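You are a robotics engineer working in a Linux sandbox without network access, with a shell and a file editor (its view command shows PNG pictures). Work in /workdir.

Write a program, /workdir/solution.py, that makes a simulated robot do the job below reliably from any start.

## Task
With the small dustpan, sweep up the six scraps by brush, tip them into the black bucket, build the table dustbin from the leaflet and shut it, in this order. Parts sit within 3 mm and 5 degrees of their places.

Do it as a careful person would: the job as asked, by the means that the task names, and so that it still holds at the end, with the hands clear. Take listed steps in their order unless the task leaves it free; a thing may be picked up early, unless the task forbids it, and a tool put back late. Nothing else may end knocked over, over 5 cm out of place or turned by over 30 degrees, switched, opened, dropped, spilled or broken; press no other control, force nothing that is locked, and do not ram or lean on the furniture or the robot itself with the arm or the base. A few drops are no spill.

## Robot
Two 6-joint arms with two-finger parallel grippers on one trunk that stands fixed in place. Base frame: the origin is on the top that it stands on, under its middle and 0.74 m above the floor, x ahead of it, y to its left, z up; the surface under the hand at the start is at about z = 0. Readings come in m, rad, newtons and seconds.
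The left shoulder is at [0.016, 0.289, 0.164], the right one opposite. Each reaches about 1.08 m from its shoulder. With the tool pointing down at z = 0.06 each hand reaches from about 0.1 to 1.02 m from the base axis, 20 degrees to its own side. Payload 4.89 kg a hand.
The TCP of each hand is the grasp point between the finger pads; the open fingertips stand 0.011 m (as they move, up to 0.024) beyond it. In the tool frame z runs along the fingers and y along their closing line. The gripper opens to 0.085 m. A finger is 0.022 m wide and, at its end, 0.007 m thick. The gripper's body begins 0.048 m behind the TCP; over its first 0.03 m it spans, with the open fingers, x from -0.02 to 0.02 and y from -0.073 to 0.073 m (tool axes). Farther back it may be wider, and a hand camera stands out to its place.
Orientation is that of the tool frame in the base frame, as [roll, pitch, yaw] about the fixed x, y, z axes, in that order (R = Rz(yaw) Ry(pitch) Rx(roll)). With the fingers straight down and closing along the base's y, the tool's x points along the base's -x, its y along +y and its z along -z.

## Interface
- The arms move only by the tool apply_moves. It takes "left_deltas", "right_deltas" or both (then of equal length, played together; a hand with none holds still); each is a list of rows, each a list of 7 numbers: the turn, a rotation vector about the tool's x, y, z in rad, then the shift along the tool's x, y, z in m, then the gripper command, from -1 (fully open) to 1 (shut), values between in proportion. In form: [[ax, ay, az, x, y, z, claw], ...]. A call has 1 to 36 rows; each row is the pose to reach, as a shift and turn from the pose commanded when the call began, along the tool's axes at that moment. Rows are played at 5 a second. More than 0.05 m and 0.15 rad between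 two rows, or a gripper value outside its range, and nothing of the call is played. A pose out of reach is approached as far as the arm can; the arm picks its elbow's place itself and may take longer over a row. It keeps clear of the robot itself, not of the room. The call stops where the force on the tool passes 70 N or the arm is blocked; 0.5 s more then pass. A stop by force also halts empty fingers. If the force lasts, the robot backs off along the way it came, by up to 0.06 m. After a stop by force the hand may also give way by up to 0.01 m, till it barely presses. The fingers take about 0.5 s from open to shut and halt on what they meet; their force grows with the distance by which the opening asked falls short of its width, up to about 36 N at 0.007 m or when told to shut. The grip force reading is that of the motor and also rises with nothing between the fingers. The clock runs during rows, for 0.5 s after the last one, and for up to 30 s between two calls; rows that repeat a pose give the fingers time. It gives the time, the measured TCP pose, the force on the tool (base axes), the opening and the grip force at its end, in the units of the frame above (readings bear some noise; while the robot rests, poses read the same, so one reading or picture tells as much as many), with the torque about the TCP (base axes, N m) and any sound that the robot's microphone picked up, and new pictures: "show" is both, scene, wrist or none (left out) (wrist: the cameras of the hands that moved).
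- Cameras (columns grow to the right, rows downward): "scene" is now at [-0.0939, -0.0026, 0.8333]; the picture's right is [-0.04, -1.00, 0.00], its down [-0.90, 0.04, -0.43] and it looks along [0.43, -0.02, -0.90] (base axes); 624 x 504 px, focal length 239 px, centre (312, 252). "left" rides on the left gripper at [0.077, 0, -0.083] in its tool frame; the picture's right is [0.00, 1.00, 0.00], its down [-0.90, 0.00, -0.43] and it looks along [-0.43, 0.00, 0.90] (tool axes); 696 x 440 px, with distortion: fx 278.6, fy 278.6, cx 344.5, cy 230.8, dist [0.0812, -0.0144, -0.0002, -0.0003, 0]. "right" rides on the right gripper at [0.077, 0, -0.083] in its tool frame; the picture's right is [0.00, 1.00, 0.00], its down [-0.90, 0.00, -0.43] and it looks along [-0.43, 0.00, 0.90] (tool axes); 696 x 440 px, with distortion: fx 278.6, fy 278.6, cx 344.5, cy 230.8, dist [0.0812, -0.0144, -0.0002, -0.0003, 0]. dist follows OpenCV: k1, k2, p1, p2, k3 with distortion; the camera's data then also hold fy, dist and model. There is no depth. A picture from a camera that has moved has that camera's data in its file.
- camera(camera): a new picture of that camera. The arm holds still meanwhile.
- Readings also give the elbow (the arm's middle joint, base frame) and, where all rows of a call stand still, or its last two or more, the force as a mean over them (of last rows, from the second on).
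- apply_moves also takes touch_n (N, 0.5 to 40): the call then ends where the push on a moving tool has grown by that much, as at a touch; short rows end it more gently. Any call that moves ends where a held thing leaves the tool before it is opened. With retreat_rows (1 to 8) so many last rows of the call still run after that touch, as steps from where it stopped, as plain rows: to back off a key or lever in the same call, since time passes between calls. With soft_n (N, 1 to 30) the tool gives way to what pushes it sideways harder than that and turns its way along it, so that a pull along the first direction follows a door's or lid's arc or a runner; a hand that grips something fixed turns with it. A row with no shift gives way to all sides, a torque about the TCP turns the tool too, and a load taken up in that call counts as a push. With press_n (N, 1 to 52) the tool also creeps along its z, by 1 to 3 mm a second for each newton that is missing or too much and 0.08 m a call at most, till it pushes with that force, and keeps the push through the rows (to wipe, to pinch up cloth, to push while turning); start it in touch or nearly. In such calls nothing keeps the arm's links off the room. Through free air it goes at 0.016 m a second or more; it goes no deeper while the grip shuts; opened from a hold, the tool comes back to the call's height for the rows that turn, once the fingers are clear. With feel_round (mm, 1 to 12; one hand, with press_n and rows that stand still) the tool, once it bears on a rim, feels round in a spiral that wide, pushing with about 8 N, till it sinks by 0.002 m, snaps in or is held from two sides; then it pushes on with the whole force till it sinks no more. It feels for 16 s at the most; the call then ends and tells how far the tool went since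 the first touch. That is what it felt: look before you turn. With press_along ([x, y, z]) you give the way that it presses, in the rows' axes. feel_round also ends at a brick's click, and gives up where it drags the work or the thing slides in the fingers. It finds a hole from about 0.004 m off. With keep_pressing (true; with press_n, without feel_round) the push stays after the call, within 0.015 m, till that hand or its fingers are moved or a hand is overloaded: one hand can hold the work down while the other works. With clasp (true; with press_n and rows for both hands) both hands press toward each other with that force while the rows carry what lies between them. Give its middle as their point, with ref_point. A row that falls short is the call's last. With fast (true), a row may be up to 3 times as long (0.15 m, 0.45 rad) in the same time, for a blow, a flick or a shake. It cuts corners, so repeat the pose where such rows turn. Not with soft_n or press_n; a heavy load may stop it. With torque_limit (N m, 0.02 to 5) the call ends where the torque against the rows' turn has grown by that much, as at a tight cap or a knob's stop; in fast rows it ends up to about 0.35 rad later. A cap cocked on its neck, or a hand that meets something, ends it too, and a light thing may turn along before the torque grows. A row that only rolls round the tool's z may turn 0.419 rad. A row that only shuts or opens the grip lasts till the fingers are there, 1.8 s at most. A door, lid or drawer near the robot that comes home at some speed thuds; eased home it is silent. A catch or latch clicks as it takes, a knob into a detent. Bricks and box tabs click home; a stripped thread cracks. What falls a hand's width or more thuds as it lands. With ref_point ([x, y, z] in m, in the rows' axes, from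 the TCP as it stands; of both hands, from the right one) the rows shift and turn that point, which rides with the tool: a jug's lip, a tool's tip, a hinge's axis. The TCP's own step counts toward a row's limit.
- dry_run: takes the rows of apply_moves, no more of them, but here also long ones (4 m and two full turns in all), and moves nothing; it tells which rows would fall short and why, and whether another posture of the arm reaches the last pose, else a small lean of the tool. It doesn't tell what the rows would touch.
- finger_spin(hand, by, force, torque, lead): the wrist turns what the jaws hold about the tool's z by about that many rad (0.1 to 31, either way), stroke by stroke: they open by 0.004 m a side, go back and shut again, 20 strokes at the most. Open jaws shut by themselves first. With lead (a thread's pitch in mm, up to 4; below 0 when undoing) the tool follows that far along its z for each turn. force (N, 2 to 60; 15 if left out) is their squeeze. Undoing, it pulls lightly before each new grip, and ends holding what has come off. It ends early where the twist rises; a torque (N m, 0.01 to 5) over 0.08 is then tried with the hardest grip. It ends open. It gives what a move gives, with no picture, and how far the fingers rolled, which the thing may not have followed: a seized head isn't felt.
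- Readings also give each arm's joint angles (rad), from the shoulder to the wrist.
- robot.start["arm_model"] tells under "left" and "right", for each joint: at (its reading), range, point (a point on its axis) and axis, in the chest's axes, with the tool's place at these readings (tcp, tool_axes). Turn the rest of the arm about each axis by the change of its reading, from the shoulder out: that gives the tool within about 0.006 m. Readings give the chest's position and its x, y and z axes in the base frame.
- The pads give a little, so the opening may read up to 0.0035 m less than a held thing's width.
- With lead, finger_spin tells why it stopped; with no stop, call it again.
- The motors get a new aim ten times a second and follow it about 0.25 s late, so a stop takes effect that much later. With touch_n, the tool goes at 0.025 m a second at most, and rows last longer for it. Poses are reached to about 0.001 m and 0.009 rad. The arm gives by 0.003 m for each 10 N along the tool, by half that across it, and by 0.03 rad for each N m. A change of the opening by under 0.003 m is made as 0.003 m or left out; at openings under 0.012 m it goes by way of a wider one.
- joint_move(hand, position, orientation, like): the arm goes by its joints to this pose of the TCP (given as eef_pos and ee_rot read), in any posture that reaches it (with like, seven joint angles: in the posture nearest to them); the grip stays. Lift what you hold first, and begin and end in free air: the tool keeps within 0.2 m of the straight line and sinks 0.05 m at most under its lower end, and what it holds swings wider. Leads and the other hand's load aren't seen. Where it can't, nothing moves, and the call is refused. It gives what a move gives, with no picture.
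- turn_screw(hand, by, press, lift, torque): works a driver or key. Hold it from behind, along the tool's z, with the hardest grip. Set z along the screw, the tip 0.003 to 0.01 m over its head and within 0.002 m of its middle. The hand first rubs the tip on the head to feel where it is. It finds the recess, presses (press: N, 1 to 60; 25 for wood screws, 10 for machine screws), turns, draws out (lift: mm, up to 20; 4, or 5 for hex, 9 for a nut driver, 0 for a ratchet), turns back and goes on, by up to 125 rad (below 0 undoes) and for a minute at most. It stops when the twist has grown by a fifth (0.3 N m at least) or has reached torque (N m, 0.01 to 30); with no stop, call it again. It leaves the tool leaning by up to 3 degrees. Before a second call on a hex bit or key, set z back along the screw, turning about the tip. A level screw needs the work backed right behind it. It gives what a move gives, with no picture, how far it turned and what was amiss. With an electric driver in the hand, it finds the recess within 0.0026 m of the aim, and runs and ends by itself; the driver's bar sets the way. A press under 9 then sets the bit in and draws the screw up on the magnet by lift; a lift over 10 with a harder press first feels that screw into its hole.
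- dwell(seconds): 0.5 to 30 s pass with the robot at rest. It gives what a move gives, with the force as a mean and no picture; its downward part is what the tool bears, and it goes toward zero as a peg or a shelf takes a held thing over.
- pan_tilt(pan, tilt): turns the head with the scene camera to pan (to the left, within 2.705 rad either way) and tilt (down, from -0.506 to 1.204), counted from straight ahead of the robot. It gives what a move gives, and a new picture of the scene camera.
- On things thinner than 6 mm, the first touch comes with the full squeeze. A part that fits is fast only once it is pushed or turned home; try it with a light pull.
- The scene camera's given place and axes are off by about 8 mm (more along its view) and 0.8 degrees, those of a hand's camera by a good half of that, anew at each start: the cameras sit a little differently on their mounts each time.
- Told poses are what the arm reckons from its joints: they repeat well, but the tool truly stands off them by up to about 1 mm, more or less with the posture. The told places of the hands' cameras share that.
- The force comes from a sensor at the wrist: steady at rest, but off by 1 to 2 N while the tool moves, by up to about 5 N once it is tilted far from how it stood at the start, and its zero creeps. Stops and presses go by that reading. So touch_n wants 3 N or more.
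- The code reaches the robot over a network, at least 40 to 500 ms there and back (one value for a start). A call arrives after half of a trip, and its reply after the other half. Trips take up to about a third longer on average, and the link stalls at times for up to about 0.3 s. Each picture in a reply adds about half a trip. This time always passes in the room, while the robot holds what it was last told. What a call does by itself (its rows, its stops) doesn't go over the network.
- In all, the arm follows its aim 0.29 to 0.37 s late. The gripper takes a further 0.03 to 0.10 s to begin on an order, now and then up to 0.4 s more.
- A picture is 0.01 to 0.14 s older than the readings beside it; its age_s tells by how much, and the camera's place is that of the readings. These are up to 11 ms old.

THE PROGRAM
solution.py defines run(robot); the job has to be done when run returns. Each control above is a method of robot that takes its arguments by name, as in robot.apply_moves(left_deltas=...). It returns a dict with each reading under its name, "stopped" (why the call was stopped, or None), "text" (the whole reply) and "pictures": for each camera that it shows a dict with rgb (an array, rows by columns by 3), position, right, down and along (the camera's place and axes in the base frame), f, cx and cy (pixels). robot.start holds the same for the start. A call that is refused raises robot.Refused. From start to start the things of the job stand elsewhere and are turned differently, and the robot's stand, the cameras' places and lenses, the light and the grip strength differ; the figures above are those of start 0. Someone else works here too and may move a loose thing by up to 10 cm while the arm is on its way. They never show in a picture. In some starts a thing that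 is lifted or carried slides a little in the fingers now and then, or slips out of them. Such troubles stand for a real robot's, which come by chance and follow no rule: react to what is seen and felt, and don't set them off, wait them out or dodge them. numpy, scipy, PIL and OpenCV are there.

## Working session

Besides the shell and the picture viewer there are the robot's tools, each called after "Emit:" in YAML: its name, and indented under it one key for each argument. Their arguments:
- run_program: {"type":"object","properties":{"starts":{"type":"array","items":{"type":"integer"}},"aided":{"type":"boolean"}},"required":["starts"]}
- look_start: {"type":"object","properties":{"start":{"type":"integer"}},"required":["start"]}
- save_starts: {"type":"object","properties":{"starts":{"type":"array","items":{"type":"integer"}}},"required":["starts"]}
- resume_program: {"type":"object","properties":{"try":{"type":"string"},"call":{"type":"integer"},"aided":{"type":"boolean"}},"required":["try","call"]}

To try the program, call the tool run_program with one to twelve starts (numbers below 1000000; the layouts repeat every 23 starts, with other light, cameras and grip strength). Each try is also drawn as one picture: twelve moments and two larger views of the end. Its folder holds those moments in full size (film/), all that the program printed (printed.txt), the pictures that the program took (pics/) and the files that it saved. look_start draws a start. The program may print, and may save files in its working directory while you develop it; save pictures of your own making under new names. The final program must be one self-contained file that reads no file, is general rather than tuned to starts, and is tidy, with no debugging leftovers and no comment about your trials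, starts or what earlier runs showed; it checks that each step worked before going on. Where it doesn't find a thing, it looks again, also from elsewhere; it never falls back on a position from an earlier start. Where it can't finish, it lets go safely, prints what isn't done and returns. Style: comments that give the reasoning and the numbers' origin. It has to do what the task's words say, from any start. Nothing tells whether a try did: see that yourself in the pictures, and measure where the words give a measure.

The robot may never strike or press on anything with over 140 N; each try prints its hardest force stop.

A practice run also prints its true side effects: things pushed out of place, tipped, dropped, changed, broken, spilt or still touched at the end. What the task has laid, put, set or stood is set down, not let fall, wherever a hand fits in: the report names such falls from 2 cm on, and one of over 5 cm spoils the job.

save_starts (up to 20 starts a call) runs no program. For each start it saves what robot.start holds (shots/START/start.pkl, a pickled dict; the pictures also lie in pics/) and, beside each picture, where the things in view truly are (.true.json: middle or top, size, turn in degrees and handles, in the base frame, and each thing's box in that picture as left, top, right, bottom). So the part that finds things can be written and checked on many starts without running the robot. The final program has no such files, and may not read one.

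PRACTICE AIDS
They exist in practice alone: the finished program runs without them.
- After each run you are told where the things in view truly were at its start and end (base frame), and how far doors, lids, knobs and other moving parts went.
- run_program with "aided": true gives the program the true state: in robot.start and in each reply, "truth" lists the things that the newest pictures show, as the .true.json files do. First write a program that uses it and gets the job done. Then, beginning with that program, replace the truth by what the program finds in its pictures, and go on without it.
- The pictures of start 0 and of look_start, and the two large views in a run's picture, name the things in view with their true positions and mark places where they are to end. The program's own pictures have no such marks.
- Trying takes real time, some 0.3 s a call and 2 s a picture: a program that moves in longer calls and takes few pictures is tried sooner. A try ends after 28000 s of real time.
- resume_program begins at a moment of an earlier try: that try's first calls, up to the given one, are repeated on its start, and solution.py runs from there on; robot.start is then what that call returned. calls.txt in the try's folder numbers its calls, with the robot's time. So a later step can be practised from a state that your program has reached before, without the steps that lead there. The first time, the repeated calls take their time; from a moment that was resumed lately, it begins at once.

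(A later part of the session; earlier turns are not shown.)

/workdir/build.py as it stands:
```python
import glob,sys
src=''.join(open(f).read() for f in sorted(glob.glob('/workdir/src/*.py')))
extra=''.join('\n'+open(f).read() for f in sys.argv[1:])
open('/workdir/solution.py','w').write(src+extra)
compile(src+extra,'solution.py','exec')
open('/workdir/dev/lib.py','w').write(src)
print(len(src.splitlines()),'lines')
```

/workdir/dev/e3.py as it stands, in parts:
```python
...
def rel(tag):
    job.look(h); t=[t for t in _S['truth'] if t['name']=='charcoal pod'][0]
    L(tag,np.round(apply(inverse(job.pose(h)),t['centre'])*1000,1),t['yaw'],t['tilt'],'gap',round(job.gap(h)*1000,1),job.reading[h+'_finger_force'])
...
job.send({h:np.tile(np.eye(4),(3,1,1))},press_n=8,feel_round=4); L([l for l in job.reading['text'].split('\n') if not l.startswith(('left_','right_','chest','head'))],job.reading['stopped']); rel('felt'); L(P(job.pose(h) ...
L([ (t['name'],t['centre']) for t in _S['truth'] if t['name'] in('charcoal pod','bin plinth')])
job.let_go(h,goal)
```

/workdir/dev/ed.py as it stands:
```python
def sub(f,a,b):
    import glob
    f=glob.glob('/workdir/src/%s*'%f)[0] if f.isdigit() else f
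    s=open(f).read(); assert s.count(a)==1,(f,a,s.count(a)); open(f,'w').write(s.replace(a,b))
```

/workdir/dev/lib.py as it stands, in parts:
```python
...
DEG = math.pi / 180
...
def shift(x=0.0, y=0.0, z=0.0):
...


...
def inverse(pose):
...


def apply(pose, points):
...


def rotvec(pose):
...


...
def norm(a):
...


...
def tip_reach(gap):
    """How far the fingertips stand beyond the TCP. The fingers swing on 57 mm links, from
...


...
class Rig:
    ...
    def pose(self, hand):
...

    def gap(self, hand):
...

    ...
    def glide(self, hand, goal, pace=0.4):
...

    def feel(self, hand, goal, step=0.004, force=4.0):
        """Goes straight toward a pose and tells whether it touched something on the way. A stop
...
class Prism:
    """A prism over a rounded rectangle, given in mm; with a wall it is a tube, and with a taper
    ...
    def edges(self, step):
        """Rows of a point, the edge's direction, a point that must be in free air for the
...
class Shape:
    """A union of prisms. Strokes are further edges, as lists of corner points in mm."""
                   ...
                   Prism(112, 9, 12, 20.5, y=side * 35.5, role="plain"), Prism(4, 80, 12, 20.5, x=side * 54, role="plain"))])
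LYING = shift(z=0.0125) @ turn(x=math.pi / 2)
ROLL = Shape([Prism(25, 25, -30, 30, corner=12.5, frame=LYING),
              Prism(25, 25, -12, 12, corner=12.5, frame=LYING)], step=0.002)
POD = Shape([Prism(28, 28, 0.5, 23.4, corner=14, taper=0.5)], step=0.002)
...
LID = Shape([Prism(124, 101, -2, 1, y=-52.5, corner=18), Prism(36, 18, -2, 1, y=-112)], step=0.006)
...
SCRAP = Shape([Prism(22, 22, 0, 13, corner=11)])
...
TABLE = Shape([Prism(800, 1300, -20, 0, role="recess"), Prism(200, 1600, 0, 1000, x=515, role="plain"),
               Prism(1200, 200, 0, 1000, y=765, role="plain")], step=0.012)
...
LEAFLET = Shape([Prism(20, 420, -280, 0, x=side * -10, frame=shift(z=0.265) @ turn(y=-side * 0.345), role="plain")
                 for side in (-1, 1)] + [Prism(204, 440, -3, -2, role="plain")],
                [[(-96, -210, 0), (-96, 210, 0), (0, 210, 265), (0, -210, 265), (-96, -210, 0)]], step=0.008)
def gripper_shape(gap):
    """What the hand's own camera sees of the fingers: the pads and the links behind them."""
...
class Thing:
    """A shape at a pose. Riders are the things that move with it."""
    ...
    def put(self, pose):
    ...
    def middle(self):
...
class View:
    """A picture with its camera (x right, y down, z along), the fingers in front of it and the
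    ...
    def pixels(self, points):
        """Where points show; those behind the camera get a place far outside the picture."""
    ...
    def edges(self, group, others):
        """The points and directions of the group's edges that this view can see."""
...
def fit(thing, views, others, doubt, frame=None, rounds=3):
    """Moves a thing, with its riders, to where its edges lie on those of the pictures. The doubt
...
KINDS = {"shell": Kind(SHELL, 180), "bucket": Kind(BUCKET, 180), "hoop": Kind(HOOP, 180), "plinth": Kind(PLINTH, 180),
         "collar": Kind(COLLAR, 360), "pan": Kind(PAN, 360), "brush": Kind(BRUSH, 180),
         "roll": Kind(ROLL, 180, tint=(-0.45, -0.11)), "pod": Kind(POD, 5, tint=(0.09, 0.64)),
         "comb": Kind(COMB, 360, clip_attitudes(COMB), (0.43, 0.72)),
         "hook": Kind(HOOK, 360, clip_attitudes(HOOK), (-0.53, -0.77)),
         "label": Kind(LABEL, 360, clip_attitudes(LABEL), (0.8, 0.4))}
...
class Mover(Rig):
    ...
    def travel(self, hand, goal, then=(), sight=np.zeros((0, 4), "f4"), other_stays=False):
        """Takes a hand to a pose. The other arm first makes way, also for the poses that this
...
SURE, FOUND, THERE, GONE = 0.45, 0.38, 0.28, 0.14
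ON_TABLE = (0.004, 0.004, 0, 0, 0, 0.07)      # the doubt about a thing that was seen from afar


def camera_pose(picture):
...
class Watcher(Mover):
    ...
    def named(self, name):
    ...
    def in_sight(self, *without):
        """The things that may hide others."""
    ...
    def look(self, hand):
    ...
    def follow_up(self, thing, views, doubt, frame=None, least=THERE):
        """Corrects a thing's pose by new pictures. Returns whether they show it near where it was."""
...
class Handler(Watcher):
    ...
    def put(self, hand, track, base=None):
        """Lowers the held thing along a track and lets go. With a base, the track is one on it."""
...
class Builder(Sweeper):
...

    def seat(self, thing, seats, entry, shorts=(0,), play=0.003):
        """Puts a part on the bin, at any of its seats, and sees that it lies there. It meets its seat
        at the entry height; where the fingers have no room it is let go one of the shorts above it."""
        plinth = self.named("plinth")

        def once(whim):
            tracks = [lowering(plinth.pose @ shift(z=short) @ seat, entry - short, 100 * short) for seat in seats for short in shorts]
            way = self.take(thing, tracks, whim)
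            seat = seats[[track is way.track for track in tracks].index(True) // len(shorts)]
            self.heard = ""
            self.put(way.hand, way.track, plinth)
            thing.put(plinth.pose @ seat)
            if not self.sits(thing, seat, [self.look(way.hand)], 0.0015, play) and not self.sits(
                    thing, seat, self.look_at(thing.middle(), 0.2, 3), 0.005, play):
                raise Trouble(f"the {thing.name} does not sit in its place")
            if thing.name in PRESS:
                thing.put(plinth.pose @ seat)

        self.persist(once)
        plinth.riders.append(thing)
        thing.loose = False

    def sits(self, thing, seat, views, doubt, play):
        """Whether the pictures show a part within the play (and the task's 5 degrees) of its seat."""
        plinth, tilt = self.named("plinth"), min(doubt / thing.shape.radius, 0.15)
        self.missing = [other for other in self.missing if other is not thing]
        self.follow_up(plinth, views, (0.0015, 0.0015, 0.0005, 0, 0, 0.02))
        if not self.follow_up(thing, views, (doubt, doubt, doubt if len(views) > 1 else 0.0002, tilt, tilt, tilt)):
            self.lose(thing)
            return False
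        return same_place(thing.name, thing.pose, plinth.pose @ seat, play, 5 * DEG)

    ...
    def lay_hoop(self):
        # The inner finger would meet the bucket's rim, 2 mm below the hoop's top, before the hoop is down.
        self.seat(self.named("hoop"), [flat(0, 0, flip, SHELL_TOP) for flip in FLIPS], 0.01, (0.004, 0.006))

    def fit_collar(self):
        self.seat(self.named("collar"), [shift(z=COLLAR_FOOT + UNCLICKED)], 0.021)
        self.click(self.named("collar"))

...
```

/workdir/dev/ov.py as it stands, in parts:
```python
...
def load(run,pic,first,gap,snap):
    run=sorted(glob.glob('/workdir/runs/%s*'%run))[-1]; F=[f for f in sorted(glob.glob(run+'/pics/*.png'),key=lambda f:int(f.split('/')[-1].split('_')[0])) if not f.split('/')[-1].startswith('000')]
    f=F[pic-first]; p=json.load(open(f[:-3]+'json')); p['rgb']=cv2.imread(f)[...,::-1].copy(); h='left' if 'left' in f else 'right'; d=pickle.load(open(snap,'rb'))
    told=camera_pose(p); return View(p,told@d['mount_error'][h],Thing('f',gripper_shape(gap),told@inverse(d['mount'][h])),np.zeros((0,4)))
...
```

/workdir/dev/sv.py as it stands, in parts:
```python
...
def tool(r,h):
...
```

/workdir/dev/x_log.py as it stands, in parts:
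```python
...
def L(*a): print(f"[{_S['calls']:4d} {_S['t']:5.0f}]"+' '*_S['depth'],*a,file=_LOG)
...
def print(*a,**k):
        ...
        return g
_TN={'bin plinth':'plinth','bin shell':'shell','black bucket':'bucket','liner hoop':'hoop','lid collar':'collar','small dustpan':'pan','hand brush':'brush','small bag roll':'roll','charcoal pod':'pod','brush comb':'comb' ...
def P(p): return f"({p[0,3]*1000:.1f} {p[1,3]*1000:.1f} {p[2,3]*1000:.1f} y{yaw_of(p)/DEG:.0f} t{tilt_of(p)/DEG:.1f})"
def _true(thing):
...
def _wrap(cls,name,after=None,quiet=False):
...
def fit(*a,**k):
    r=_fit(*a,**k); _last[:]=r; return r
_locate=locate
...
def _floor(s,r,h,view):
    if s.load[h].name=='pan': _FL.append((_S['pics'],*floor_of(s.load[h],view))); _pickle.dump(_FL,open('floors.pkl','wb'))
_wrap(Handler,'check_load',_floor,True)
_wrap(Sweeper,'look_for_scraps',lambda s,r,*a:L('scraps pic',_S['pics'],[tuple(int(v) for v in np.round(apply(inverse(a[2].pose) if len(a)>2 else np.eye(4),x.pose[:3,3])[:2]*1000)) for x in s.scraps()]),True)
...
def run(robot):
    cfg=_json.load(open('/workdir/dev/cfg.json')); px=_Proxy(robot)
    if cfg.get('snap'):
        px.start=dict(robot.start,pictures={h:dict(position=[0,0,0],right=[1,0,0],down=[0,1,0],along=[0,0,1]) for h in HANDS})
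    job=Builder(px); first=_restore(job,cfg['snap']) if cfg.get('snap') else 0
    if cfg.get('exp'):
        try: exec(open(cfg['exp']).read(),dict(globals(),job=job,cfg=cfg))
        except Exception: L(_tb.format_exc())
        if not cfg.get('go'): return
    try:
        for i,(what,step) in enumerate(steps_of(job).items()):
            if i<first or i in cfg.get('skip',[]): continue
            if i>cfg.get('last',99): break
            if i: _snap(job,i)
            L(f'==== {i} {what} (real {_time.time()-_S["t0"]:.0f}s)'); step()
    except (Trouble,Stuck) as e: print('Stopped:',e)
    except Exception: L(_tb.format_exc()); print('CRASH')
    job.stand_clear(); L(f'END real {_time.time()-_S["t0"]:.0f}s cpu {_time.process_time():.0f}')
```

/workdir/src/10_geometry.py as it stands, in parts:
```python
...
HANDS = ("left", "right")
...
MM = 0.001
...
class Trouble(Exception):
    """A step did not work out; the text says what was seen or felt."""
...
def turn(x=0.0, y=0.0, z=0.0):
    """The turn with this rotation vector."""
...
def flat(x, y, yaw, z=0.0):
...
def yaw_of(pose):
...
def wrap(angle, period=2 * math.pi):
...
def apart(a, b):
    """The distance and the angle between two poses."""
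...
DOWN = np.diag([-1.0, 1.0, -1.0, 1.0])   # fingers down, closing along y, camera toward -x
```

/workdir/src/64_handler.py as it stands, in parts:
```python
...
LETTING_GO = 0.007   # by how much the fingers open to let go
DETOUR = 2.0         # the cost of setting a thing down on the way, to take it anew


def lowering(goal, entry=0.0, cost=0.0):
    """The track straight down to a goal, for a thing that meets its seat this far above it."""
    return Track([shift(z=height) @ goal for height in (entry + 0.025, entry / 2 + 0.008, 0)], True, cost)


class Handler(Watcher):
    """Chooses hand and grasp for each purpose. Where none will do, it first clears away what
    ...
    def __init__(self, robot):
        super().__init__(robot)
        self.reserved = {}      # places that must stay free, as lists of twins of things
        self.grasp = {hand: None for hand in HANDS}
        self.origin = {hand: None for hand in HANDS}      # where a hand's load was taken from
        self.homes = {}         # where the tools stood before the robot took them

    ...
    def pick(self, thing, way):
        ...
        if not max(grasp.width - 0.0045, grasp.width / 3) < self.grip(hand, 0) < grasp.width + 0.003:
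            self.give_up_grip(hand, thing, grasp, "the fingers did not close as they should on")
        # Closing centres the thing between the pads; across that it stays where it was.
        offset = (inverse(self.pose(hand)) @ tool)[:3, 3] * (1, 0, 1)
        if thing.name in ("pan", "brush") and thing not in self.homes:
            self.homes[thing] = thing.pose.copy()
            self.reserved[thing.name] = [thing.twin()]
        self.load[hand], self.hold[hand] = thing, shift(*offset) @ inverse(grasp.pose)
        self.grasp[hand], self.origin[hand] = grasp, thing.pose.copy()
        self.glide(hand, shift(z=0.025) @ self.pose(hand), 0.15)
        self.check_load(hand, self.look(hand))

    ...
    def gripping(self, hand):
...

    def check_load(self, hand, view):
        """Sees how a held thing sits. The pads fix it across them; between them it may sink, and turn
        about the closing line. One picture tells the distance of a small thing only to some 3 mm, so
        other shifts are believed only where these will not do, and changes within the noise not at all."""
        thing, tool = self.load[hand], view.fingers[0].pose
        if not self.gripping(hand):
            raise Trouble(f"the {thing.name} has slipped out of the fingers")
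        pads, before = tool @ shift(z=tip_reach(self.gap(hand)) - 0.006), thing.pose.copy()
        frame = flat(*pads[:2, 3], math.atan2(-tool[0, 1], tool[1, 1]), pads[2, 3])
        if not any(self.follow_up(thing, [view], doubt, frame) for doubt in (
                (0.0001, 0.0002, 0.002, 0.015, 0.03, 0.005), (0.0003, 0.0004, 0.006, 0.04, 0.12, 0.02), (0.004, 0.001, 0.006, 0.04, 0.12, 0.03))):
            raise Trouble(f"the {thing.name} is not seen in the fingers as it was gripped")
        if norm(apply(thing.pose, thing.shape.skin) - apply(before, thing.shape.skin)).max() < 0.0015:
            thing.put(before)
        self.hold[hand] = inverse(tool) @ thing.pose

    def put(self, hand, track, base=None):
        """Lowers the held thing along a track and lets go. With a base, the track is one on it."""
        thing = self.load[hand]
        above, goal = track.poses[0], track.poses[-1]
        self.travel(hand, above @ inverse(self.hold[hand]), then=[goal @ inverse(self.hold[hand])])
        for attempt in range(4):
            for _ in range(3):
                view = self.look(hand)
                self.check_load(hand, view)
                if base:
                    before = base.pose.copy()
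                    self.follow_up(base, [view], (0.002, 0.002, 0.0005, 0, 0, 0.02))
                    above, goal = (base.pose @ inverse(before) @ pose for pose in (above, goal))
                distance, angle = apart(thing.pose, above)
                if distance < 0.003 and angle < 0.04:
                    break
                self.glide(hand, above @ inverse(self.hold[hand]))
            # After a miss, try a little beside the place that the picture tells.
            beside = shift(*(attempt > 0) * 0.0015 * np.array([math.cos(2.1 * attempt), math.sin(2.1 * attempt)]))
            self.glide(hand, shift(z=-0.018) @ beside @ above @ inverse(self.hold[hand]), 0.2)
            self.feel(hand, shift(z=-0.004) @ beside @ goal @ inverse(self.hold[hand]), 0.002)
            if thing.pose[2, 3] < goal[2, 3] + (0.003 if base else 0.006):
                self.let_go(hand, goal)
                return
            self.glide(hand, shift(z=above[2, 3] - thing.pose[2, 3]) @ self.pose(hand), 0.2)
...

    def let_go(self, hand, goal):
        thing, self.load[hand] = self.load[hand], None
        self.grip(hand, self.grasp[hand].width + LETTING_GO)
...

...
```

```bash
cd /workdir; ls runs/038_start5/pics | head -8; ls runs/038_start5/pics | wc -l; cat > dev/lk.py <<'E'
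import sys,glob,json,pickle; sys.path.insert(0,'/workdir/dev')
from lib import *
SH={'leaflet':LEAFLET,'table':TABLE,'lid':LID,'scrap':SCRAP}
TN={'bin plinth':'plinth','bin shell':'shell','black bucket':'bucket','liner hoop':'hoop','lid collar':'collar','small dustpan':'pan','hand brush':'brush','small bag roll':'roll','charcoal pod':'pod','brush comb':'comb','brush hook':'hook','label clip':'label'}
def looks(run):
    run=sorted(glob.glob('/workdir/runs/%s*'%run))[-1]; out=[]
    with open(run+'/looks.pkl','rb') as f:
        while True:
            try: out.append(pickle.load(f))
            except EOFError: break
    F=[f for f in sorted(glob.glob(run+'/pics/*.png'),key=lambda f:int(f.split('/')[-1].split('_')[0])) if not f.split('/')[-1].startswith('000')]
    for d,f in zip(out[::-1],F[::-1]): d['file']=f
    return {d['pic']:d for d in out}
def view_of(d):
    p=json.load(open(d['file'][:-3]+'json')); p['rgb']=cv2.imread(d['file'])[...,::-1].copy()
    v=View(p,d['camera'],Thing('f',gripper_shape(d['gap']),d['fingers']),d['body'])
    T=[Thing(n,SH[n] if n in SH else KINDS[n].shape,p.copy()) for n,p,_ in d['things']]
    for t,(_,_,r) in zip(T,d['things']): t.riders=[T[i] for i in r]
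    return v,T
def true_mid(d,t):
    c=[x for x in d['truth'] if TN.get(x['name'])==t.name]
    return min(c,key=lambda x:norm(np.array(x['centre'])-t.middle())) if c else None
def draw(v,things,centre,half=110,zoom=3,gamma=0.6,others=()):
    im=cv2.resize((255*(v.rgb[...,::-1]/255.)**gamma).astype('u1'),None,fx=zoom,fy=zoom,interpolation=cv2.INTER_CUBIC)
    for t,c in things:
        pts,_=v.edges([t],[x for x,_ in things if x.name!=t.name]+[o for o in others if o.name!='table'])
        for u in (v.pixels(pts)+0.5)*zoom-0.5: cv2.circle(im,tuple(np.rint(u).astype(int)),1,c,-1)
    u=(v.pixels(centre)*zoom).astype(int); H=half*zoom; im=cv2.copyMakeBorder(im,H,H,H,H,cv2.BORDER_CONSTANT)
    return im[u[1]:u[1]+2*H,u[0]:u[0]+2*H]
E
cat > dev/h1.py <<'E'
from lk import *
LK=looks(sys.argv[1]); last=None
for pic,d in LK.items():
    if d['load'] is None: last=None; continue
    v,T=view_of(d); t=T[d['load']]; tool=d['fingers']; others=[x for x in T if x.name!='table']
    if last is None: last=inverse(tool)@t.pose; print()
    tm=true_mid(d,t); loc=lambda p:apply(inverse(tool),p)*1000
    t.put(tool@last); m0=loc(t.middle()); pads=tool@shift(z=tip_reach(d['gap'])-0.006)
    s=f"{pic} {t.name:6s} true{np.round(loc(tm['centre'])-m0,1)} t{tm['tilt']}"
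    for doubt in ((1e-4,2e-4,1e-4,0.015,0.002,0.002),(0.004,0.0003,0.004,0.015,0.04,0.005)):
        t.put(tool@last); sh,n=fit(t,[v],others,doubt,pads)
        s+=f" | {sh:.2f} {np.round(loc(t.middle())-m0,1)} r{np.round(rotvec(inverse(tool)@t.pose@inverse(last))/DEG,1)}"
    print(s)
E
cd dev; export OMP_NUM_THREADS=1; python3 h1.py 038
```

```text
069_right.json
069_right.png
076_left.json
076_left.png
083_left.json
083_left.png
086_left.json
086_left.png
182

17 plinth true[0.8 0.  0.1] t0 | 0.54 [-0.1  0.3 -0.1] r[ 0.2 -0.1 -0.1] | 0.63 [ 0.3  0.6 -0.9] r[-0.3  0.  -0.3]
18 plinth true[-0.5  0.2  0.1] t0 | 0.55 [-0.   0.3 -0.1] r[ 0.2 -0.1 -0.1] | 0.63 [ 0.3  0.6 -0.8] r[-0.4  0.  -0.3]

21 roll   true[ 0.2  0.2 -0.8] t1 | 0.56 [ 0. -0.  0.] r[-0.1  0.  -0. ] | 0.61 [ 4.2  0.1 -4.1] r[-0.1  0.9  0. ]
22 roll   true[ 0.5 -0.8  0.2] t1 | 0.48 [-0.  -0.2 -0. ] r[ 0.3 -0.  -0. ] | 0.70 [ 2.8  0.2 -2.7] r[-0.2  0.5  0. ]

25 roll   true[ 0.1 -0.2 -0.1] t0 | 0.40 [ 0.  -0.1 -0. ] r[ 0.9  0.  -0. ] | 0.61 [ 2.6  0.4 -3.2] r[-0.5 -0.5  0.1]
26 roll   true[-0.   0.1  0.3] t32 | 0.40 [-0.   0.1 -0. ] r[-0.3 -0.   0. ] | 0.63 [ 2.4  0.4 -2.3] r[-0.7 -0.2  0.1]

29 pod    true[-1.1  0.3 -0.1] t0 | 0.41 [-0.   0.4 -0. ] r[-0.9 -0.  -0. ] | 0.66 [-1.   0.7  0.8] r[-0.1  1.2 -0. ]
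30 pod    true[-0.6  2.3  0.3] t0 | 0.41 [-0.   0.3 -0. ] r[-0.7 -0.  -0. ] | 0.59 [-1.7  0.6  1.4] r[-0.7  4.5 -0. ]
31 pod    true[-0.4  1.3 -0.7] t0 | 0.40 [-0.   0.4 -0. ] r[-0.6 -0.  -0. ] | 0.72 [-1.   0.8  1. ] r[-0.5  0.7 -0. ]
32 pod    true[-0.8  1.7  0.1] t0 | 0.40 [-0.   0.3 -0. ] r[-0.6 -0.  -0. ] | 0.64 [-1.1  0.7  1. ] r[-0.   0.8 -0. ]
33 pod    true[-0.4  2.1 -0.3] t1 | 0.42 [-0.   0.4 -0. ] r[-0.6 -0.  -0. ] | 0.69 [-1.   0.8  0.8] r[-0.5  0.6 -0. ]

38 pod    true[-1.5 -0.4 -0.6] t0 | 0.45 [-0.1  0.3 -0. ] r[-0.6 -0.   0. ] | 0.74 [-1.5  0.3  1.2] r[ 0.2  0.4 -0. ]
39 pod    true[-0.7  0.8  1. ] t0 | 0.43 [-0.1  0.2 -0. ] r[-0.4 -0.   0. ] | 0.79 [-1.3  0.4  0.9] r[-0.   0.9 -0. ]
40 pod    true[-1.   0.7  0.6] t0 | 0.45 [-0.1  0.3 -0. ] r[-0.4 -0.  -0. ] | 0.78 [-1.4  0.4  1.1] r[-0.1  1.  -0. ]
41 pod    true[-0.8  1.   0.4] t0 | 0.37 [-0.   0.2 -0. ] r[-0.4 -0.   0. ] | 0.76 [-1.5  0.4  1.3] r[-0.2  1.  -0. ]
42 pod    true[-0.8  1.6  1. ] t1 | 0.41 [-0.1  0.3 -0. ] r[-0.4 -0.   0. ] | 0.78 [-1.5  0.3  1. ] r[-0.2  0.8 -0. ]
43 pod    true[-0.8  1.6  1. ] t0 | 0.39 [-0.1  0.3 -0. ] r[-0.5 -0.   0. ] | 0.78 [-1.4  0.4  0.9] r[-0.2  0.7 -0. ]
44 pod    true[-0.6  1.2  0.6] t1 | 0.41 [-0.1  0.3 -0. ] r[-0.6 -0.  -0. ] | 0.84 [-1.3  0.4  0.9] r[-0.2  0.9 -0. ]

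49 pod    true[ 0.5 -0.  -0.7] t0 | 0.41 [-0.  -0.2 -0. ] r[0.4 0.  0. ] | 0.66 [ 0.2 -0.8 -0.6] r[ 0.7  0.3 -0. ]
50 pod    true[ 0.8 -2.3  0.2] t1 | 0.43 [-0.  -0.3 -0. ] r[ 0.6 -0.  -0. ] | 0.69 [ 0.3 -0.7 -0.6] r[ 0.6  0.3 -0. ]
51 pod    true[ 0.7 -3.  -0.2] t1 | 0.45 [-0.  -0.3 -0. ] r[ 0.6 -0.  -0. ] | 0.70 [ 0.3 -0.7 -0.6] r[ 0.6  0.3 -0. ]
52 pod    true[ 0.6 -2.  -0.2] t2 | 0.47 [-0.  -0.3 -0. ] r[ 0.6 -0.  -0. ] | 0.68 [ 0.3 -0.7 -0.7] r[ 0.7  0.1 -0. ]
53 pod    true[ 0.8 -2.9 -0.2] t3 | 0.42 [-0.  -0.3 -0. ] r[ 0.5 -0.  -0. ] | 0.67 [ 0.3 -0.7 -0.7] r[ 0.5  0.3 -0. ]
54 pod    true[ 1.1 -2.6 -0.5] t2 | 0.45 [-0.  -0.3 -0. ] r[ 0.4 -0.  -0. ] | 0.72 [ 0.2 -0.6 -0.6] r[ 0.4  0.1 -0. ]

59 pod    true[-0.   0.2  0.3] t0 | 0.67 [0.1 0.1 0.1] r[-0.2  0.   0. ] | 0.84 [-0.4  0.1  1.1] r[-0.1  0.6  0. ]
60 pod    true[-0.2 -0.3 -0.2] t0 | 0.58 [0.1 0.1 0. ] r[-0.5  0.   0. ] | 0.73 [-0.2  0.2  0.9] r[-0.5  0.8  0. ]

63 shell  true[0.4 0.5 0.8] t1 | 0.66 [ 0.3 -0.3  0.1] r[-0.2  0.3  0. ] | 0.69 [ 0.4 -0.2 -0.1] r[-0.2  0.4 -0. ]
64 shell  true[ 1.5 -1.3  0.5] t0 | 0.66 [ 0.2 -0.   0.4] r[-0.4  0.3 -0. ] | 0.71 [0.4 0.1 0.1] r[-0.5  0.4 -0.1]
65 shell  true[ 0.7 -1.5  0.3] t0 | 0.65 [ 0.2 -0.   0.3] r[-0.4  0.3 -0. ] | 0.69 [0.4 0.  0.1] r[-0.4  0.4 -0.1]
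66 shell  true[ 1.8 -1.2  0.6] t1 | 0.62 [0.2 0.  0.4] r[-0.4  0.3 -0. ] | 0.68 [0.5 0.1 0.1] r[-0.5  0.4 -0.1]
67 shell  true[ 1.6 -1.   1. ] t2 | 0.64 [0.2 0.  0.4] r[-0.4  0.3 -0. ] | 0.68 [0.4 0.1 0.1] r[-0.5  0.4 -0.1]

74 bucket true[-0.7  0.2 -0.6] t0 | 0.70 [-0.2  0.4 -0.3] r[-0.4 -0.   0.1] | 0.85 [-0.2 -0.3 -1. ] r[ 0.3  0.2 -0. ]
75 bucket true[-0.1 -0.2  0.6] t1 | 0.67 [-0.1 -0.8  0.6] r[ 0.8 -0.   0.1] | 0.79 [-0.4 -0.5  1. ] r[ 0.5  0.2 -0.1]
76 bucket true[-0.3 -0.7  0.3] t0 | 0.69 [-0.2 -0.9  0.7] r[ 0.9 -0.   0.1] | 0.80 [-0.4 -0.6  1.1] r[ 0.6  0.2 -0.1]
77 bucket true[-1.1 -1.2  0.5] t1 | 0.67 [-0.2 -1.1  0.8] r[ 1.  -0.   0.1] | 0.79 [-0.4 -0.8  1. ] r[ 0.8  0.2 -0.1]

83 bucket true[-0.2 -0.1  1.5] t0 | 0.67 [ 0.1 -0.9  0.6] r[ 0.7  0.  -0. ] | 0.74 [ 0.4 -0.8  0.7] r[ 0.5  0.3 -0.1]
84 bucket true[ 0.5 -3.4  2. ] t1 | 0.69 [ 0.2 -2.3  1.6] r[ 2.   0.1 -0.1] | 0.76 [ 0.3 -1.3  2.5] r[ 1.   0.3 -0.2]

90 bucket true[-1.2  0.1  0.4] t0 | 0.60 [-0.2 -0.1 -0. ] r[-0.  -0.   0.1] | 0.78 [-0.2 -0.4 -0.4] r[ 0.2  0.2 -0.1]
91 bucket true[ 0.2 -3.4  2.3] t1 | 0.67 [-0.2 -1.6  1.1] r[ 1.4 -0.   0.1] | 0.78 [-0.6 -0.9  1.8] r[ 0.7  0.1 -0.1]
92 bucket true[ 0.2 -3.   2.3] t0 | 0.65 [-0.2 -1.8  1.2] r[ 1.6 -0.1  0.1] | 0.72 [-0.6 -0.7  2.2] r[ 0.6  0.1 -0.1]
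93 bucket true[-0.2 -3.7  1.7] t1 | 0.66 [-0.2 -2.   1.4] r[ 1.8 -0.   0.1] | 0.73 [-0.6 -1.1  2.2] r[ 0.9  0.1 -0.1]

99 bucket true[1.3 0.2 0.5] t0 | 0.55 [-0.   1.   0.7] r[-0.9  0.1 -0.1] | 0.67 [0.  0.5 1.2] r[-0.5  0.4 -0.1]
100 bucket true[0.1 3.6 2. ] t1 | 0.47 [-0.   0.5  0.4] r[-0.5  0.  -0. ] | 0.80 [0.2 2.6 1.6] r[-2.   0.5 -0.1]
101 bucket true[-0.5  3.5  1.6] t1 | 0.48 [-0.   0.7  0.5] r[-0.7  0.  -0.1] | 0.77 [-0.1  2.8  4.7] r[-2.2  0.7  0.1]
```

```bash
cd /workdir/dev; export OMP_NUM_THREADS=1; cat > h2.py <<'E'
from lk import *
LK=looks('038'); ims=[]
for pic,ref in ((22,21),(26,25),(39,38)):
    d=LK[pic]; v,T=view_of(d); t=T[d['load']]; r=LK[ref]; t.put(d['fingers']@inverse(r['fingers'])@r['things'][r['load']][1])
    ims.append(draw(v,[(t,(0,0,255))],t.middle(),half=80,zoom=3,gamma=0.7))
cv2.imwrite('../pics/t.png',np.hstack(ims))
E
python3 h2.py; python3 - <<'E'
import json,glob
t=json.load(open(sorted(glob.glob('/workdir/shots/5/pics/*.true.json'))[0]))
for x in (t if isinstance(t,list) else t.get('things',t)): print(x)
E
```

```text
{'name': 'small dustpan', 'centre': [0.195, -0.226, 0.02], 'size': [0.11, 0.171, 0.04], 'yaw': -93.0, 'tilt': 0, 'foot_top_z': [0.0, 0.04]}
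{'name': 'black bucket', 'centre': [0.323, 0.497, 0.057], 'size': [0.118, 0.098, 0.114], 'yaw': 112.0, 'tilt': 0, 'foot_top_z': [0.0, 0.114], 'box': [412, -3, 495, 31]}
{'name': 'bin plinth', 'centre': [0.241, 0.092, 0.011], 'size': [0.13, 0.11, 0.022], 'yaw': -156.0, 'tilt': 0, 'foot_top_z': [0.0, 0.022]}
{'name': 'small bag roll', 'centre': [0.534, -0.17, 0.013], 'size': [0.025, 0.06, 0.025], 'yaw': -54.0, 'tilt': 0, 'foot_top_z': [0.0, 0.025]}
{'name': 'small bag roll', 'centre': [0.403, -0.121, 0.013], 'size': [0.025, 0.06, 0.025], 'yaw': -145.0, 'tilt': 0, 'foot_top_z': [0.0, 0.025]}
{'name': 'charcoal pod', 'centre': [0.37, -0.044, 0.012], 'size': [0.028, 0.028, 0.024], 'yaw': -15.0, 'tilt': 0, 'foot_top_z': [0.0, 0.024]}
{'name': 'liner hoop', 'centre': [0.41, 0.241, 0.006], 'size': [0.128, 0.108, 0.012], 'yaw': -101.0, 'tilt': 0, 'foot_top_z': [0.0, 0.012], 'box': [112, -7, 267, 133]}
{'name': 'bin shell', 'centre': [0.238, 0.296, 0.069], 'size': [0.137, 0.117, 0.138], 'yaw': -86.0, 'tilt': 0, 'foot_top_z': [0.0, 0.138]}
{'name': 'lid collar', 'centre': [0.563, 0.449, 0.018], 'size': [0.186, 0.145, 0.036], 'yaw': 6.0, 'tilt': 0, 'foot_top_z': [0.0, 0.036], 'box': [334, 128, 456, 272]}
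{'name': 'brush comb', 'centre': [0.356, 0.071, 0.011], 'size': [0.029, 0.03, 0.022], 'yaw': -105.0, 'tilt': 0, 'foot_top_z': [0.0, 0.022], 'box': [-43, -14, 5, 11]}
{'name': 'brush hook', 'centre': [0.381, 0.011, 0.012], 'size': [0.031, 0.03, 0.024], 'yaw': 40.0, 'tilt': 0, 'foot_top_z': [0.0, 0.024]}
{'name': 'label clip', 'centre': [0.453, 0.072, 0.009], 'size': [0.042, 0.018, 0.022], 'yaw': -20.0, 'tilt': 90, 'foot_top_z': [0.0, 0.018], 'box': [6, 81, 51, 131]}
{'name': 'table bin lid', 'centre': [0.556, 0.518, 0.085], 'handles': [[0.555, 0.525, 0.148]], 'moves': 'turns', 'axis': [-0.99, -0.11, 0.0], 'pivot': [0.556, 0.514, 0.032], 'now': 96.0, 'shut_open': [0.0, 96.0], 'box': [448, 160, 532, 304]}
{'name': 'leaflet', 'centre': [0.614, 0.118, 0.133], 'size': [0.42, 0.193, 0.265], 'yaw': -90.0, 'tilt': 0, 'foot_top_z': [0.0, 0.265], 'box': [-42, 169, 304, 475]}
{'name': 'hand brush', 'centre': [0.435, -0.192, 0.042], 'size': [0.085, 0.034, 0.024], 'yaw': -10.0, 'tilt': 0, 'foot_top_z': [0.03, 0.054]}
{'name': 'bristles', 'centre': [0.436, -0.184, 0.015], 'moves': 'turns', 'axis': [0.98, -0.17, 0.0], 'pivot': [0.436, -0.184, 0.03], 'now': -0.0, 'shut_open': [-45.0, 45.0]}
```

View /workdir/pics/t.png

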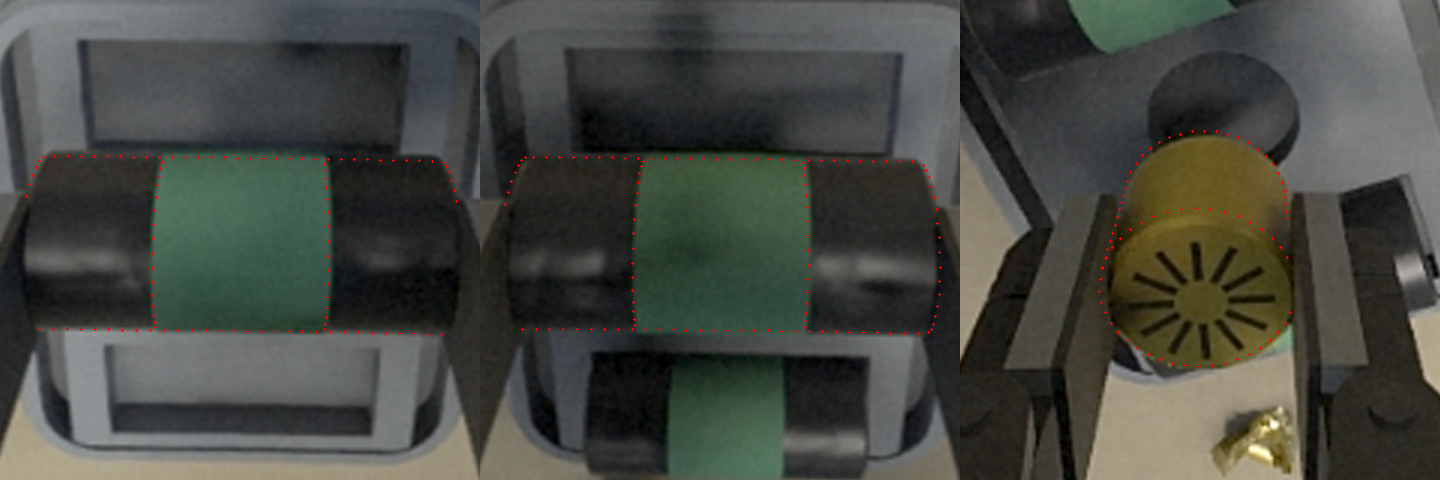

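```bash
cd /workdir/dev; export OMP_NUM_THREADS=1; cat > h3.py <<'E'
from lk import *
LK=looks('038')
for D,B,W,Ln in ((25,25,12,30),(25.5,25.5,12,30),(25.5,26,12,30),(25.6,25.6,12.2,30),(25.6,25.6,12,29.7),(26,26,12,30)):
  sh=Shape([Prism(D,D,-Ln,Ln,corner=D/2,frame=LYING),Prism(B,B,-W,W,corner=B/2,frame=LYING)],step=0.002); s=''
  for pic,ref in ((21,21),(22,21),(25,25),(26,25)):
    d=LK[pic]; v,T=view_of(d); t=T[d['load']]; t.shape=sh; r=LK[ref]; tool=d['fingers']; t.put(tool@inverse(r['fingers'])@r['things'][r['load']][1]); m=apply(inverse(tool),t.middle())
    a,n=fit(t,[v],[x for x in T if x.name!='table'],(0.003,0.001,0.003,0.01,0.0,0.005),tool@shift(z=0.015))
    s+=f" | {a:.2f} {np.round((apply(inverse(tool),t.middle())-m)*1000,1)}"
  for pic in (20,24):
    d=LK[pic]; v,T=view_of(d); t=min((x for x in T if x.name=='roll'),key=lambda x:norm(x.middle()-d['fingers'][:3,3])); t.shape=sh
    a,n=fit(t,[v],[x for x in T if x.name!='table'],(0.003,0.003,0.003,0,0,0.03)); s+=f" | {a:.2f} z{t.pose[2,3]*1000:.1f}"
  print(D,B,W,Ln,s)
E
python3 h3.py
```

```text
25 25 12 30  | 0.60 [ 4.1  0.1 -3.9] | 0.70 [ 2.8  0.2 -2.7] | 0.61 [ 2.6  0.4 -3.2] | 0.62 [ 2.4  0.3 -2.4] | 0.58 z-0.8 | 0.59 z5.4
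25.5 25.5 12 30  | 0.69 [ 2.9  0.2 -2.5] | 0.69 [ 1.9  0.2 -1.6] | 0.68 [ 1.8  0.4 -2.1] | 0.61 [ 2.   0.3 -2.1] | 0.60 z-1.4 | 0.57 z-0.8
25.5 26 12 30  | 0.69 [ 2.2  0.2 -1.5] | 0.64 [ 1.7  0.2 -1.2] | 0.69 [ 1.1  0.3 -1.3] | 0.65 [ 1.3  0.3 -1.3] | 0.62 z-2.0 | 0.67 z-2.1
25.6 25.6 12.2 30  | 0.62 [ 2.2  0.2 -1.6] | 0.71 [ 1.2  0.2 -0.8] | 0.66 [ 1.2  0.3 -1.4] | 0.63 [0.5 0.3 0.1] | 0.67 z-1.7 | 0.63 z-1.2
25.6 25.6 12 29.7  | 0.68 [ 2.6  0.2 -2.1] | 0.64 [ 1.3  0.1 -0.9] | 0.67 [ 1.7  0.3 -2. ] | 0.59 [ 2.5  0.3 -2.7] | 0.64 z-0.5 | 0.63 z-0.1
26 26 12 30  | 0.70 [ 1.8  0.2 -1.1] | 0.65 [0.  0.5 0.7] | 0.69 [ 0.9  0.3 -1. ] | 0.65 [ 1.7  0.2 -1.6] | 0.60 z-1.2 | 0.61 z-1.9
```

```bash
cd /workdir; cat > /tmp/p.py <<'E'
import sys; sys.path.insert(0,'/workdir/dev')
from ed import sub
sub('41','''ROLL = Shape([Prism(25, 25, -30, 30, corner=12.5, frame=LYING),
              Prism(25, 25, -12, 12, corner=12.5, frame=LYING)], step=0.002)''','''ROLL = Shape([Prism(25.6, 25.6, -half, half, corner=12.8, frame=LYING) for half in (30, 12.1)], step=0.002)     # with its band''')
sub('41','LYING = shift(z=0.0125)','LYING = shift(z=0.0127)')
s=open('/workdir/src/64_handler.py').read()
a=s.index('    def check_load(self'); b=s.index('    def let_go(self')
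s=s[:a]+'''    def check_load(self, hand, view):
        """Sees how a held thing sits. One picture tells the distance of a small thing only to some 2 mm,
        so each look starts anew from the hold as it was gripped, whose depth is known from the table.
        That the thing has slid is believed only if it suits the picture clearly better."""
        thing, tool = self.load[hand], view.fingers[0].pose
        if not self.gripping(hand):
            raise Trouble(f"the {thing.name} has slipped out of the fingers")
        fits = []
        for doubt in (SNUG, SLID):
            thing.put(tool @ self.gripped[hand])
            share, _ = fit(thing, [view], self.in_sight(), doubt, tool @ shift(z=tip_reach(self.gap(hand)) - 0.006))
            fits.append((share, inverse(tool) @ thing.pose))
        slid = fits[1][0] > fits[0][0] + 0.14
        if fits[slid][0] >= THERE:
            self.hold[hand] = fits[slid][1]
            self.gripped[hand] = self.hold[hand] if slid else self.gripped[hand]
        thing.put(tool @ self.hold[hand])
        if fits[slid][0] < THERE:
            raise Trouble(f"the {thing.name} is not seen in the fingers as it was gripped")

    def aim(self, hand, track, base, guide):
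        """Holds the thing over a track on a base, by pictures that show both. Returns the track as it
        lies now, and the motion from the base's axis to that of the guide, which may be off-centre."""
        thing, poses, aside = self.load[hand], np.array(track.poses), np.eye(4)
        for _ in range(3):
            view = self.look(hand)
            self.check_load(hand, view)
            if base:
                before = base.pose.copy()
                self.follow_up(base, [view], ON_BIN)
                poses = base.pose @ inverse(before) @ poses
            if guide:
                self.follow_up(guide, [view], (0.001, 0.001, 0, 0, 0, 0.015))
                aside = flat(*guide.pose[:2, 3], wrap(yaw_of(guide.pose) - yaw_of(base.pose), math.pi)) @ shift(*-base.pose[:2, 3])
            distance, angle = apart(thing.pose, aside @ poses[0])
            if distance < 0.003 and angle < 0.04:
                break
            self.glide(hand, aside @ poses[0] @ inverse(self.hold[hand]))
        return track._replace(poses=poses), aside

    def put(self, hand, track, base=None, guide=None):
        """Lowers the held thing along a track and lets go. With a base, the track is one on it, and
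        the guide is a loose part of the base over which the thing has to go first."""
        thing = self.load[hand]
        self.travel(hand, track.poses[0] @ inverse(self.hold[hand]), then=[track.poses[-1] @ inverse(self.hold[hand])])
        # After a miss it is tried a little aside: first along the tool's x, where a picture errs most.
        for x, y in np.array([(0, 0), (1.3, 0), (-1.3, 0), (0, 1.3), (0, -1.3)]) * MM:
            track, aside = self.aim(hand, track, base, guide)
            rim, goal = shift(z=-HOVER) @ track.poses[0], track.poses[-1]
            beside = shift(*apply(turn(z=yaw_of(self.pose(hand) @ DOWN)), (x, y, 0)))
            way = [shift(z=0.006) @ aside @ rim] + [shift(z=-0.004) @ aside @ rim, shift(z=-0.006) @ rim] * bool(guide)
            tools = beside @ np.array(way + [shift(z=-0.004) @ goal]) @ inverse(self.hold[hand])
            self.glide(hand, tools[0], 0.2)
            any(self.feel(hand, tool, 0.002) for tool in tools[1:])
            if thing.pose[2, 3] - goal[2, 3] < (min(0.004, (rim - goal)[2, 3] / 2) if base else 0.006):
                self.let_go(hand, goal)
                return
            self.glide(hand, shift(z=track.poses[0][2, 3] - thing.pose[2, 3]) @ self.pose(hand), 0.2)
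        raise Trouble(f"the {thing.name} does not go down into its place")

'''+s[b:]
open('/workdir/src/64_handler.py','w').write(s)
sub('64','''DETOUR = 2.0 ''','''HOVER = 0.025        # how far over its seat's rim a thing waits while the hand looks
DETOUR = 2.0 ''')
sub('64','(entry + 0.025, entry','(entry + HOVER, entry')
sub('64','''

def lowering(''','''# Doubts about a held thing, along and about the tool's axes: as it was gripped, and after a slide.
SNUG, SLID = (0.001, 0.0005, 0.0002, 0.02, 0.02, 0.005), (0.005, 0.001, 0.005, 0.04, 0.12, 0.02)


def lowering(''')
sub('64','''        self.origin = {hand''','''        self.gripped = {hand: None for hand in HANDS}     # the hold, as it was gripped or after its last slide
        self.origin = {hand''')
sub('64','''        self.grasp[hand], self.origin[hand] = grasp, thing.pose.copy()''','''        self.grasp[hand], self.gripped[hand], self.origin[hand] = grasp, self.hold[hand], thing.pose.copy()''')
sub('62','''# the doubt about a thing that was seen from afar
''','''# the doubt about a thing that was seen from afar
ON_BIN = (0.002, 0.002, 0.001, 0, 0, 0.02)    # and about the bin: the arms differ by that much
''')
sub('80','shorts=(0,), play=0.003):','shorts=(0,), play=0.003, guide=None):')
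sub('80','self.put(way.hand, way.track, plinth)','self.put(way.hand, way.track, plinth, guide and self.named(guide))')
sub('80','self.follow_up(plinth, views, (0.0015, 0.0015, 0.0005, 0, 0, 0.02))','self.follow_up(plinth, views, ON_BIN)')
sub('80','0.01, (0.004, 0.006))','0.01, (0.004, 0.006), guide="bucket")')
sub('80','UNCLICKED)], 0.021)','UNCLICKED)], 0.021, guide="hoop")')
sub('dev/x_log.py','''_wrap(Handler,'check_load',_floor,True)''','''_cl=Handler.check_load; _fits=[]
def _check_load(s,h,view):
    del _fits[:]; t=s.load[h]; g=s.gripped[h]
    try: _cl(s,h,view)
    finally:
        d=s.hold[h]@inverse(g); m=apply(g,t.shape.middle)
        L(f"hold {t.name} pic{_S['pics']}",*[f'{a:.2f}/{b}' for a,b in _fits],'SLID' if s.gripped[h] is not g else '',f"d{np.round((apply(d,m)-m)*1000,1)} r{np.round(rotvec(d)/DEG,1)}",P(t.pose),_true(t))
    _floor(s,None,h,view)
Handler.check_load=_check_load''')
sub('dev/x_log.py','_last[:]=r; return r','_last[:]=r; _fits.append(r); return r')
E
python3 /tmp/p.py; echo '{"snap":"/workdir/runs/038_start5/snap4.pkl"}' > dev/cfg.json; python3 build.py dev/x_log.py; grep -n "yaw_of" src/10_geometry.py
```

```text
2416 lines
70:def yaw_of(pose):
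```

Emit:
resume_program:
  try: "038_start5"
  call: 107
  aided: true

```text
start 5: the program ran to its end; ended at 304 s after 19 calls; force stops 0; side effects: none; picture: runs/041_start5/film.png
truly, at the start (base frame, m): small dustpan middle [0.195, -0.226, 0.02], turned -93.0 degrees; black bucket middle [0.323, 0.497, 0.057], turned 112.0 degrees; bin plinth middle [0.241, 0.092, 0.011], turned -156.0 degrees; small bag roll middle [0.534, -0.17, 0.013], turned -54.0 degrees; small bag roll middle [0.403, -0.121, 0.013], turned -145.0 degrees; charcoal pod middle [0.37, -0.044, 0.012], turned -15.0 degrees; liner hoop middle [0.41, 0.241, 0.006], turned -101.0 degrees; bin shell middle [0.238, 0.296, 0.069], turned -86.0 degrees; lid collar middle [0.563, 0.449, 0.018], turned 6.0 degrees; brush comb middle [0.356, 0.071, 0.011], turned -105.0 degrees; brush hook middle [0.381, 0.011, 0.012], turned 40.0 degrees; label clip middle [0.453, 0.072, 0.009], turned -20.0 degrees; table bin lid middle [0.556, 0.518, 0.085], turned to 96.0 degrees (shut 0.0, open 96.0); leaflet middle [0.614, 0.118, 0.133], turned -90.0 degrees; hand brush middle [0.435, -0.192, 0.042], turned -10.0 degrees; bristles middle [0.436, -0.184, 0.015], turned to -0.0 degrees (shut -45.0, open 45.0)
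truly, at the end (base frame, m): small dustpan middle [0.195, -0.226, 0.02], turned -93.0 degrees; black bucket middle [0.323, 0.497, 0.057], turned 112.0 degrees; bin plinth middle [0.22, 0.061, 0.011], turned 91.0 degrees; small bag roll middle [0.22, 0.023, 0.025], turned 90.0 degrees; small bag roll middle [0.22, 0.097, 0.025], turned 91.0 degrees; charcoal pod middle [0.37, -0.042, 0.012], turned -16.0 degrees; liner hoop middle [0.41, 0.241, 0.006], turned -101.0 degrees; bin shell middle [0.238, 0.296, 0.069], turned -86.0 degrees; lid collar middle [0.563, 0.449, 0.018], turned 6.0 degrees; brush comb middle [0.356, 0.071, 0.011], turned -105.0 degrees; brush hook middle [0.381, 0.011, 0.012], turned 40.0 degrees; label clip middle [0.453, 0.072, 0.009], turned -20.0 degrees; leaflet middle [0.614, 0.118, 0.133], turned -90.0 degrees; hand brush middle [0.435, -0.192, 0.042], turned -10.0 degrees; table bin lid middle [0.556, 0.518, 0.085], turned to 96.0 degrees (shut 0.0, open 96.0); bristles middle [0.433, -0.201, 0.015], turned to -0.0 degrees (shut -45.0, open 45.0)
truly, parts that move: table bin lid turns from 0 (shut) to 96 (open) degrees: 96 at the start, 96 to 96 on the way, 96 at the end; bristles turns from -45 (shut) to 45 (open) degrees: -0 at the start, -0 to -0 on the way, -0 at the end
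CRASH
```

```bash
cd /workdir; ./lg | cut -c1-170 | grep -v -E "grip |feel .* False" | head -150
```

```text
[ 107     0] ==== 4 lay the pod in (real 0s)
[ 107     0] seat pod 0.01
[ 107     0]  pick pod <left w28 c0.73 at[ 0.  0. 36.] lean0>
[ 113   276]   fu pod pic28 0.73/86 d[0.5 0.2 0. ] 0.2deg (369.1 -42.8 0.0 y-3 t0.0)  | true-mid [ 1. -1.  0.] y-15.0 t0
[ 118   286]   hold pod pic29 0.72/71 0.74/72  d[0. 0. 0.] r[0. 0. 0.] (370.0 -42.7 24.3 y-3 t1.3)  | true-mid [ 1. -0.  1.] y-15.0 t0
[ 118   286]   RAISE TypeError list indices must be integers or slices, not numpy.bool in pick
[ 118   286] Traceback (most recent call last):
  File "solution.py", line 2539, in run
    L(f'==== {i} {what} (real {_time.time()-_S["t0"]:.0f}s)'); step()
                                                               ~~~~^^
  File "solution.py", line 2345, in lay_pod
    self.seat(self.named("pod"), [flat(0, 0, yaw, FLOOR) for yaw in np.arange(0, 360, 30) * DEG], 0.01)
    ~~~~~~~~~^^^^^^^^^^^^^^^^^^^^^^^^^^^^^^^^^^^^^^^^^^^^^^^^^^^^^^^^^^^^^^^^^^^^^^^^^^^^^^^^^^^^^^^^^^
  File "solution.py", line 2460, in g
    try: r=f(self,*a,**k)
           ~^^^^^^^^^^^^^
  File "solution.py", line 2289, in seat
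    self.persist(once)
    ~~~~~~~~~~~~^^^^^^
  File "solution.py", line 1810, in persist
    return step(0.25 * attempt)
  File "solution.py", line 2278, in once
    way = self.take(thing, tracks, whim)
  File "solution.py", line 1660, in take
    self.pick(thing, way)
    ~~~~~~~~~^^^^^^^^^^^^
  File "solution.py", line 2460, in g
    try: r=f(self,*a,**k)
           ~^^^^^^^^^^^^^
  File "solution.py", line 1713, in pick
    self.check_load(hand, self.look(hand))
    ~~~~~~~~~~~~~~~^^^^^^^^^^^^^^^^^^^^^^^
  File "solution.py", line 2499, in _check_load
    try: _cl(s,h,view)
         ~~~^^^^^^^^^^
  File "solution.py", line 1737, in check_load
    if fits[slid][0] >= THERE:
       ~~~~^^^^^^
TypeError: list indices must be integers or slices, not numpy.bool

[ 118   286] PRINT CRASH
[ 120   291] feel left True left [  0.   -0.4 -10.2] F [-0.  0.  1.]
[ 122   296] lose pod
[ 126   303] END real 27s cpu 3
```

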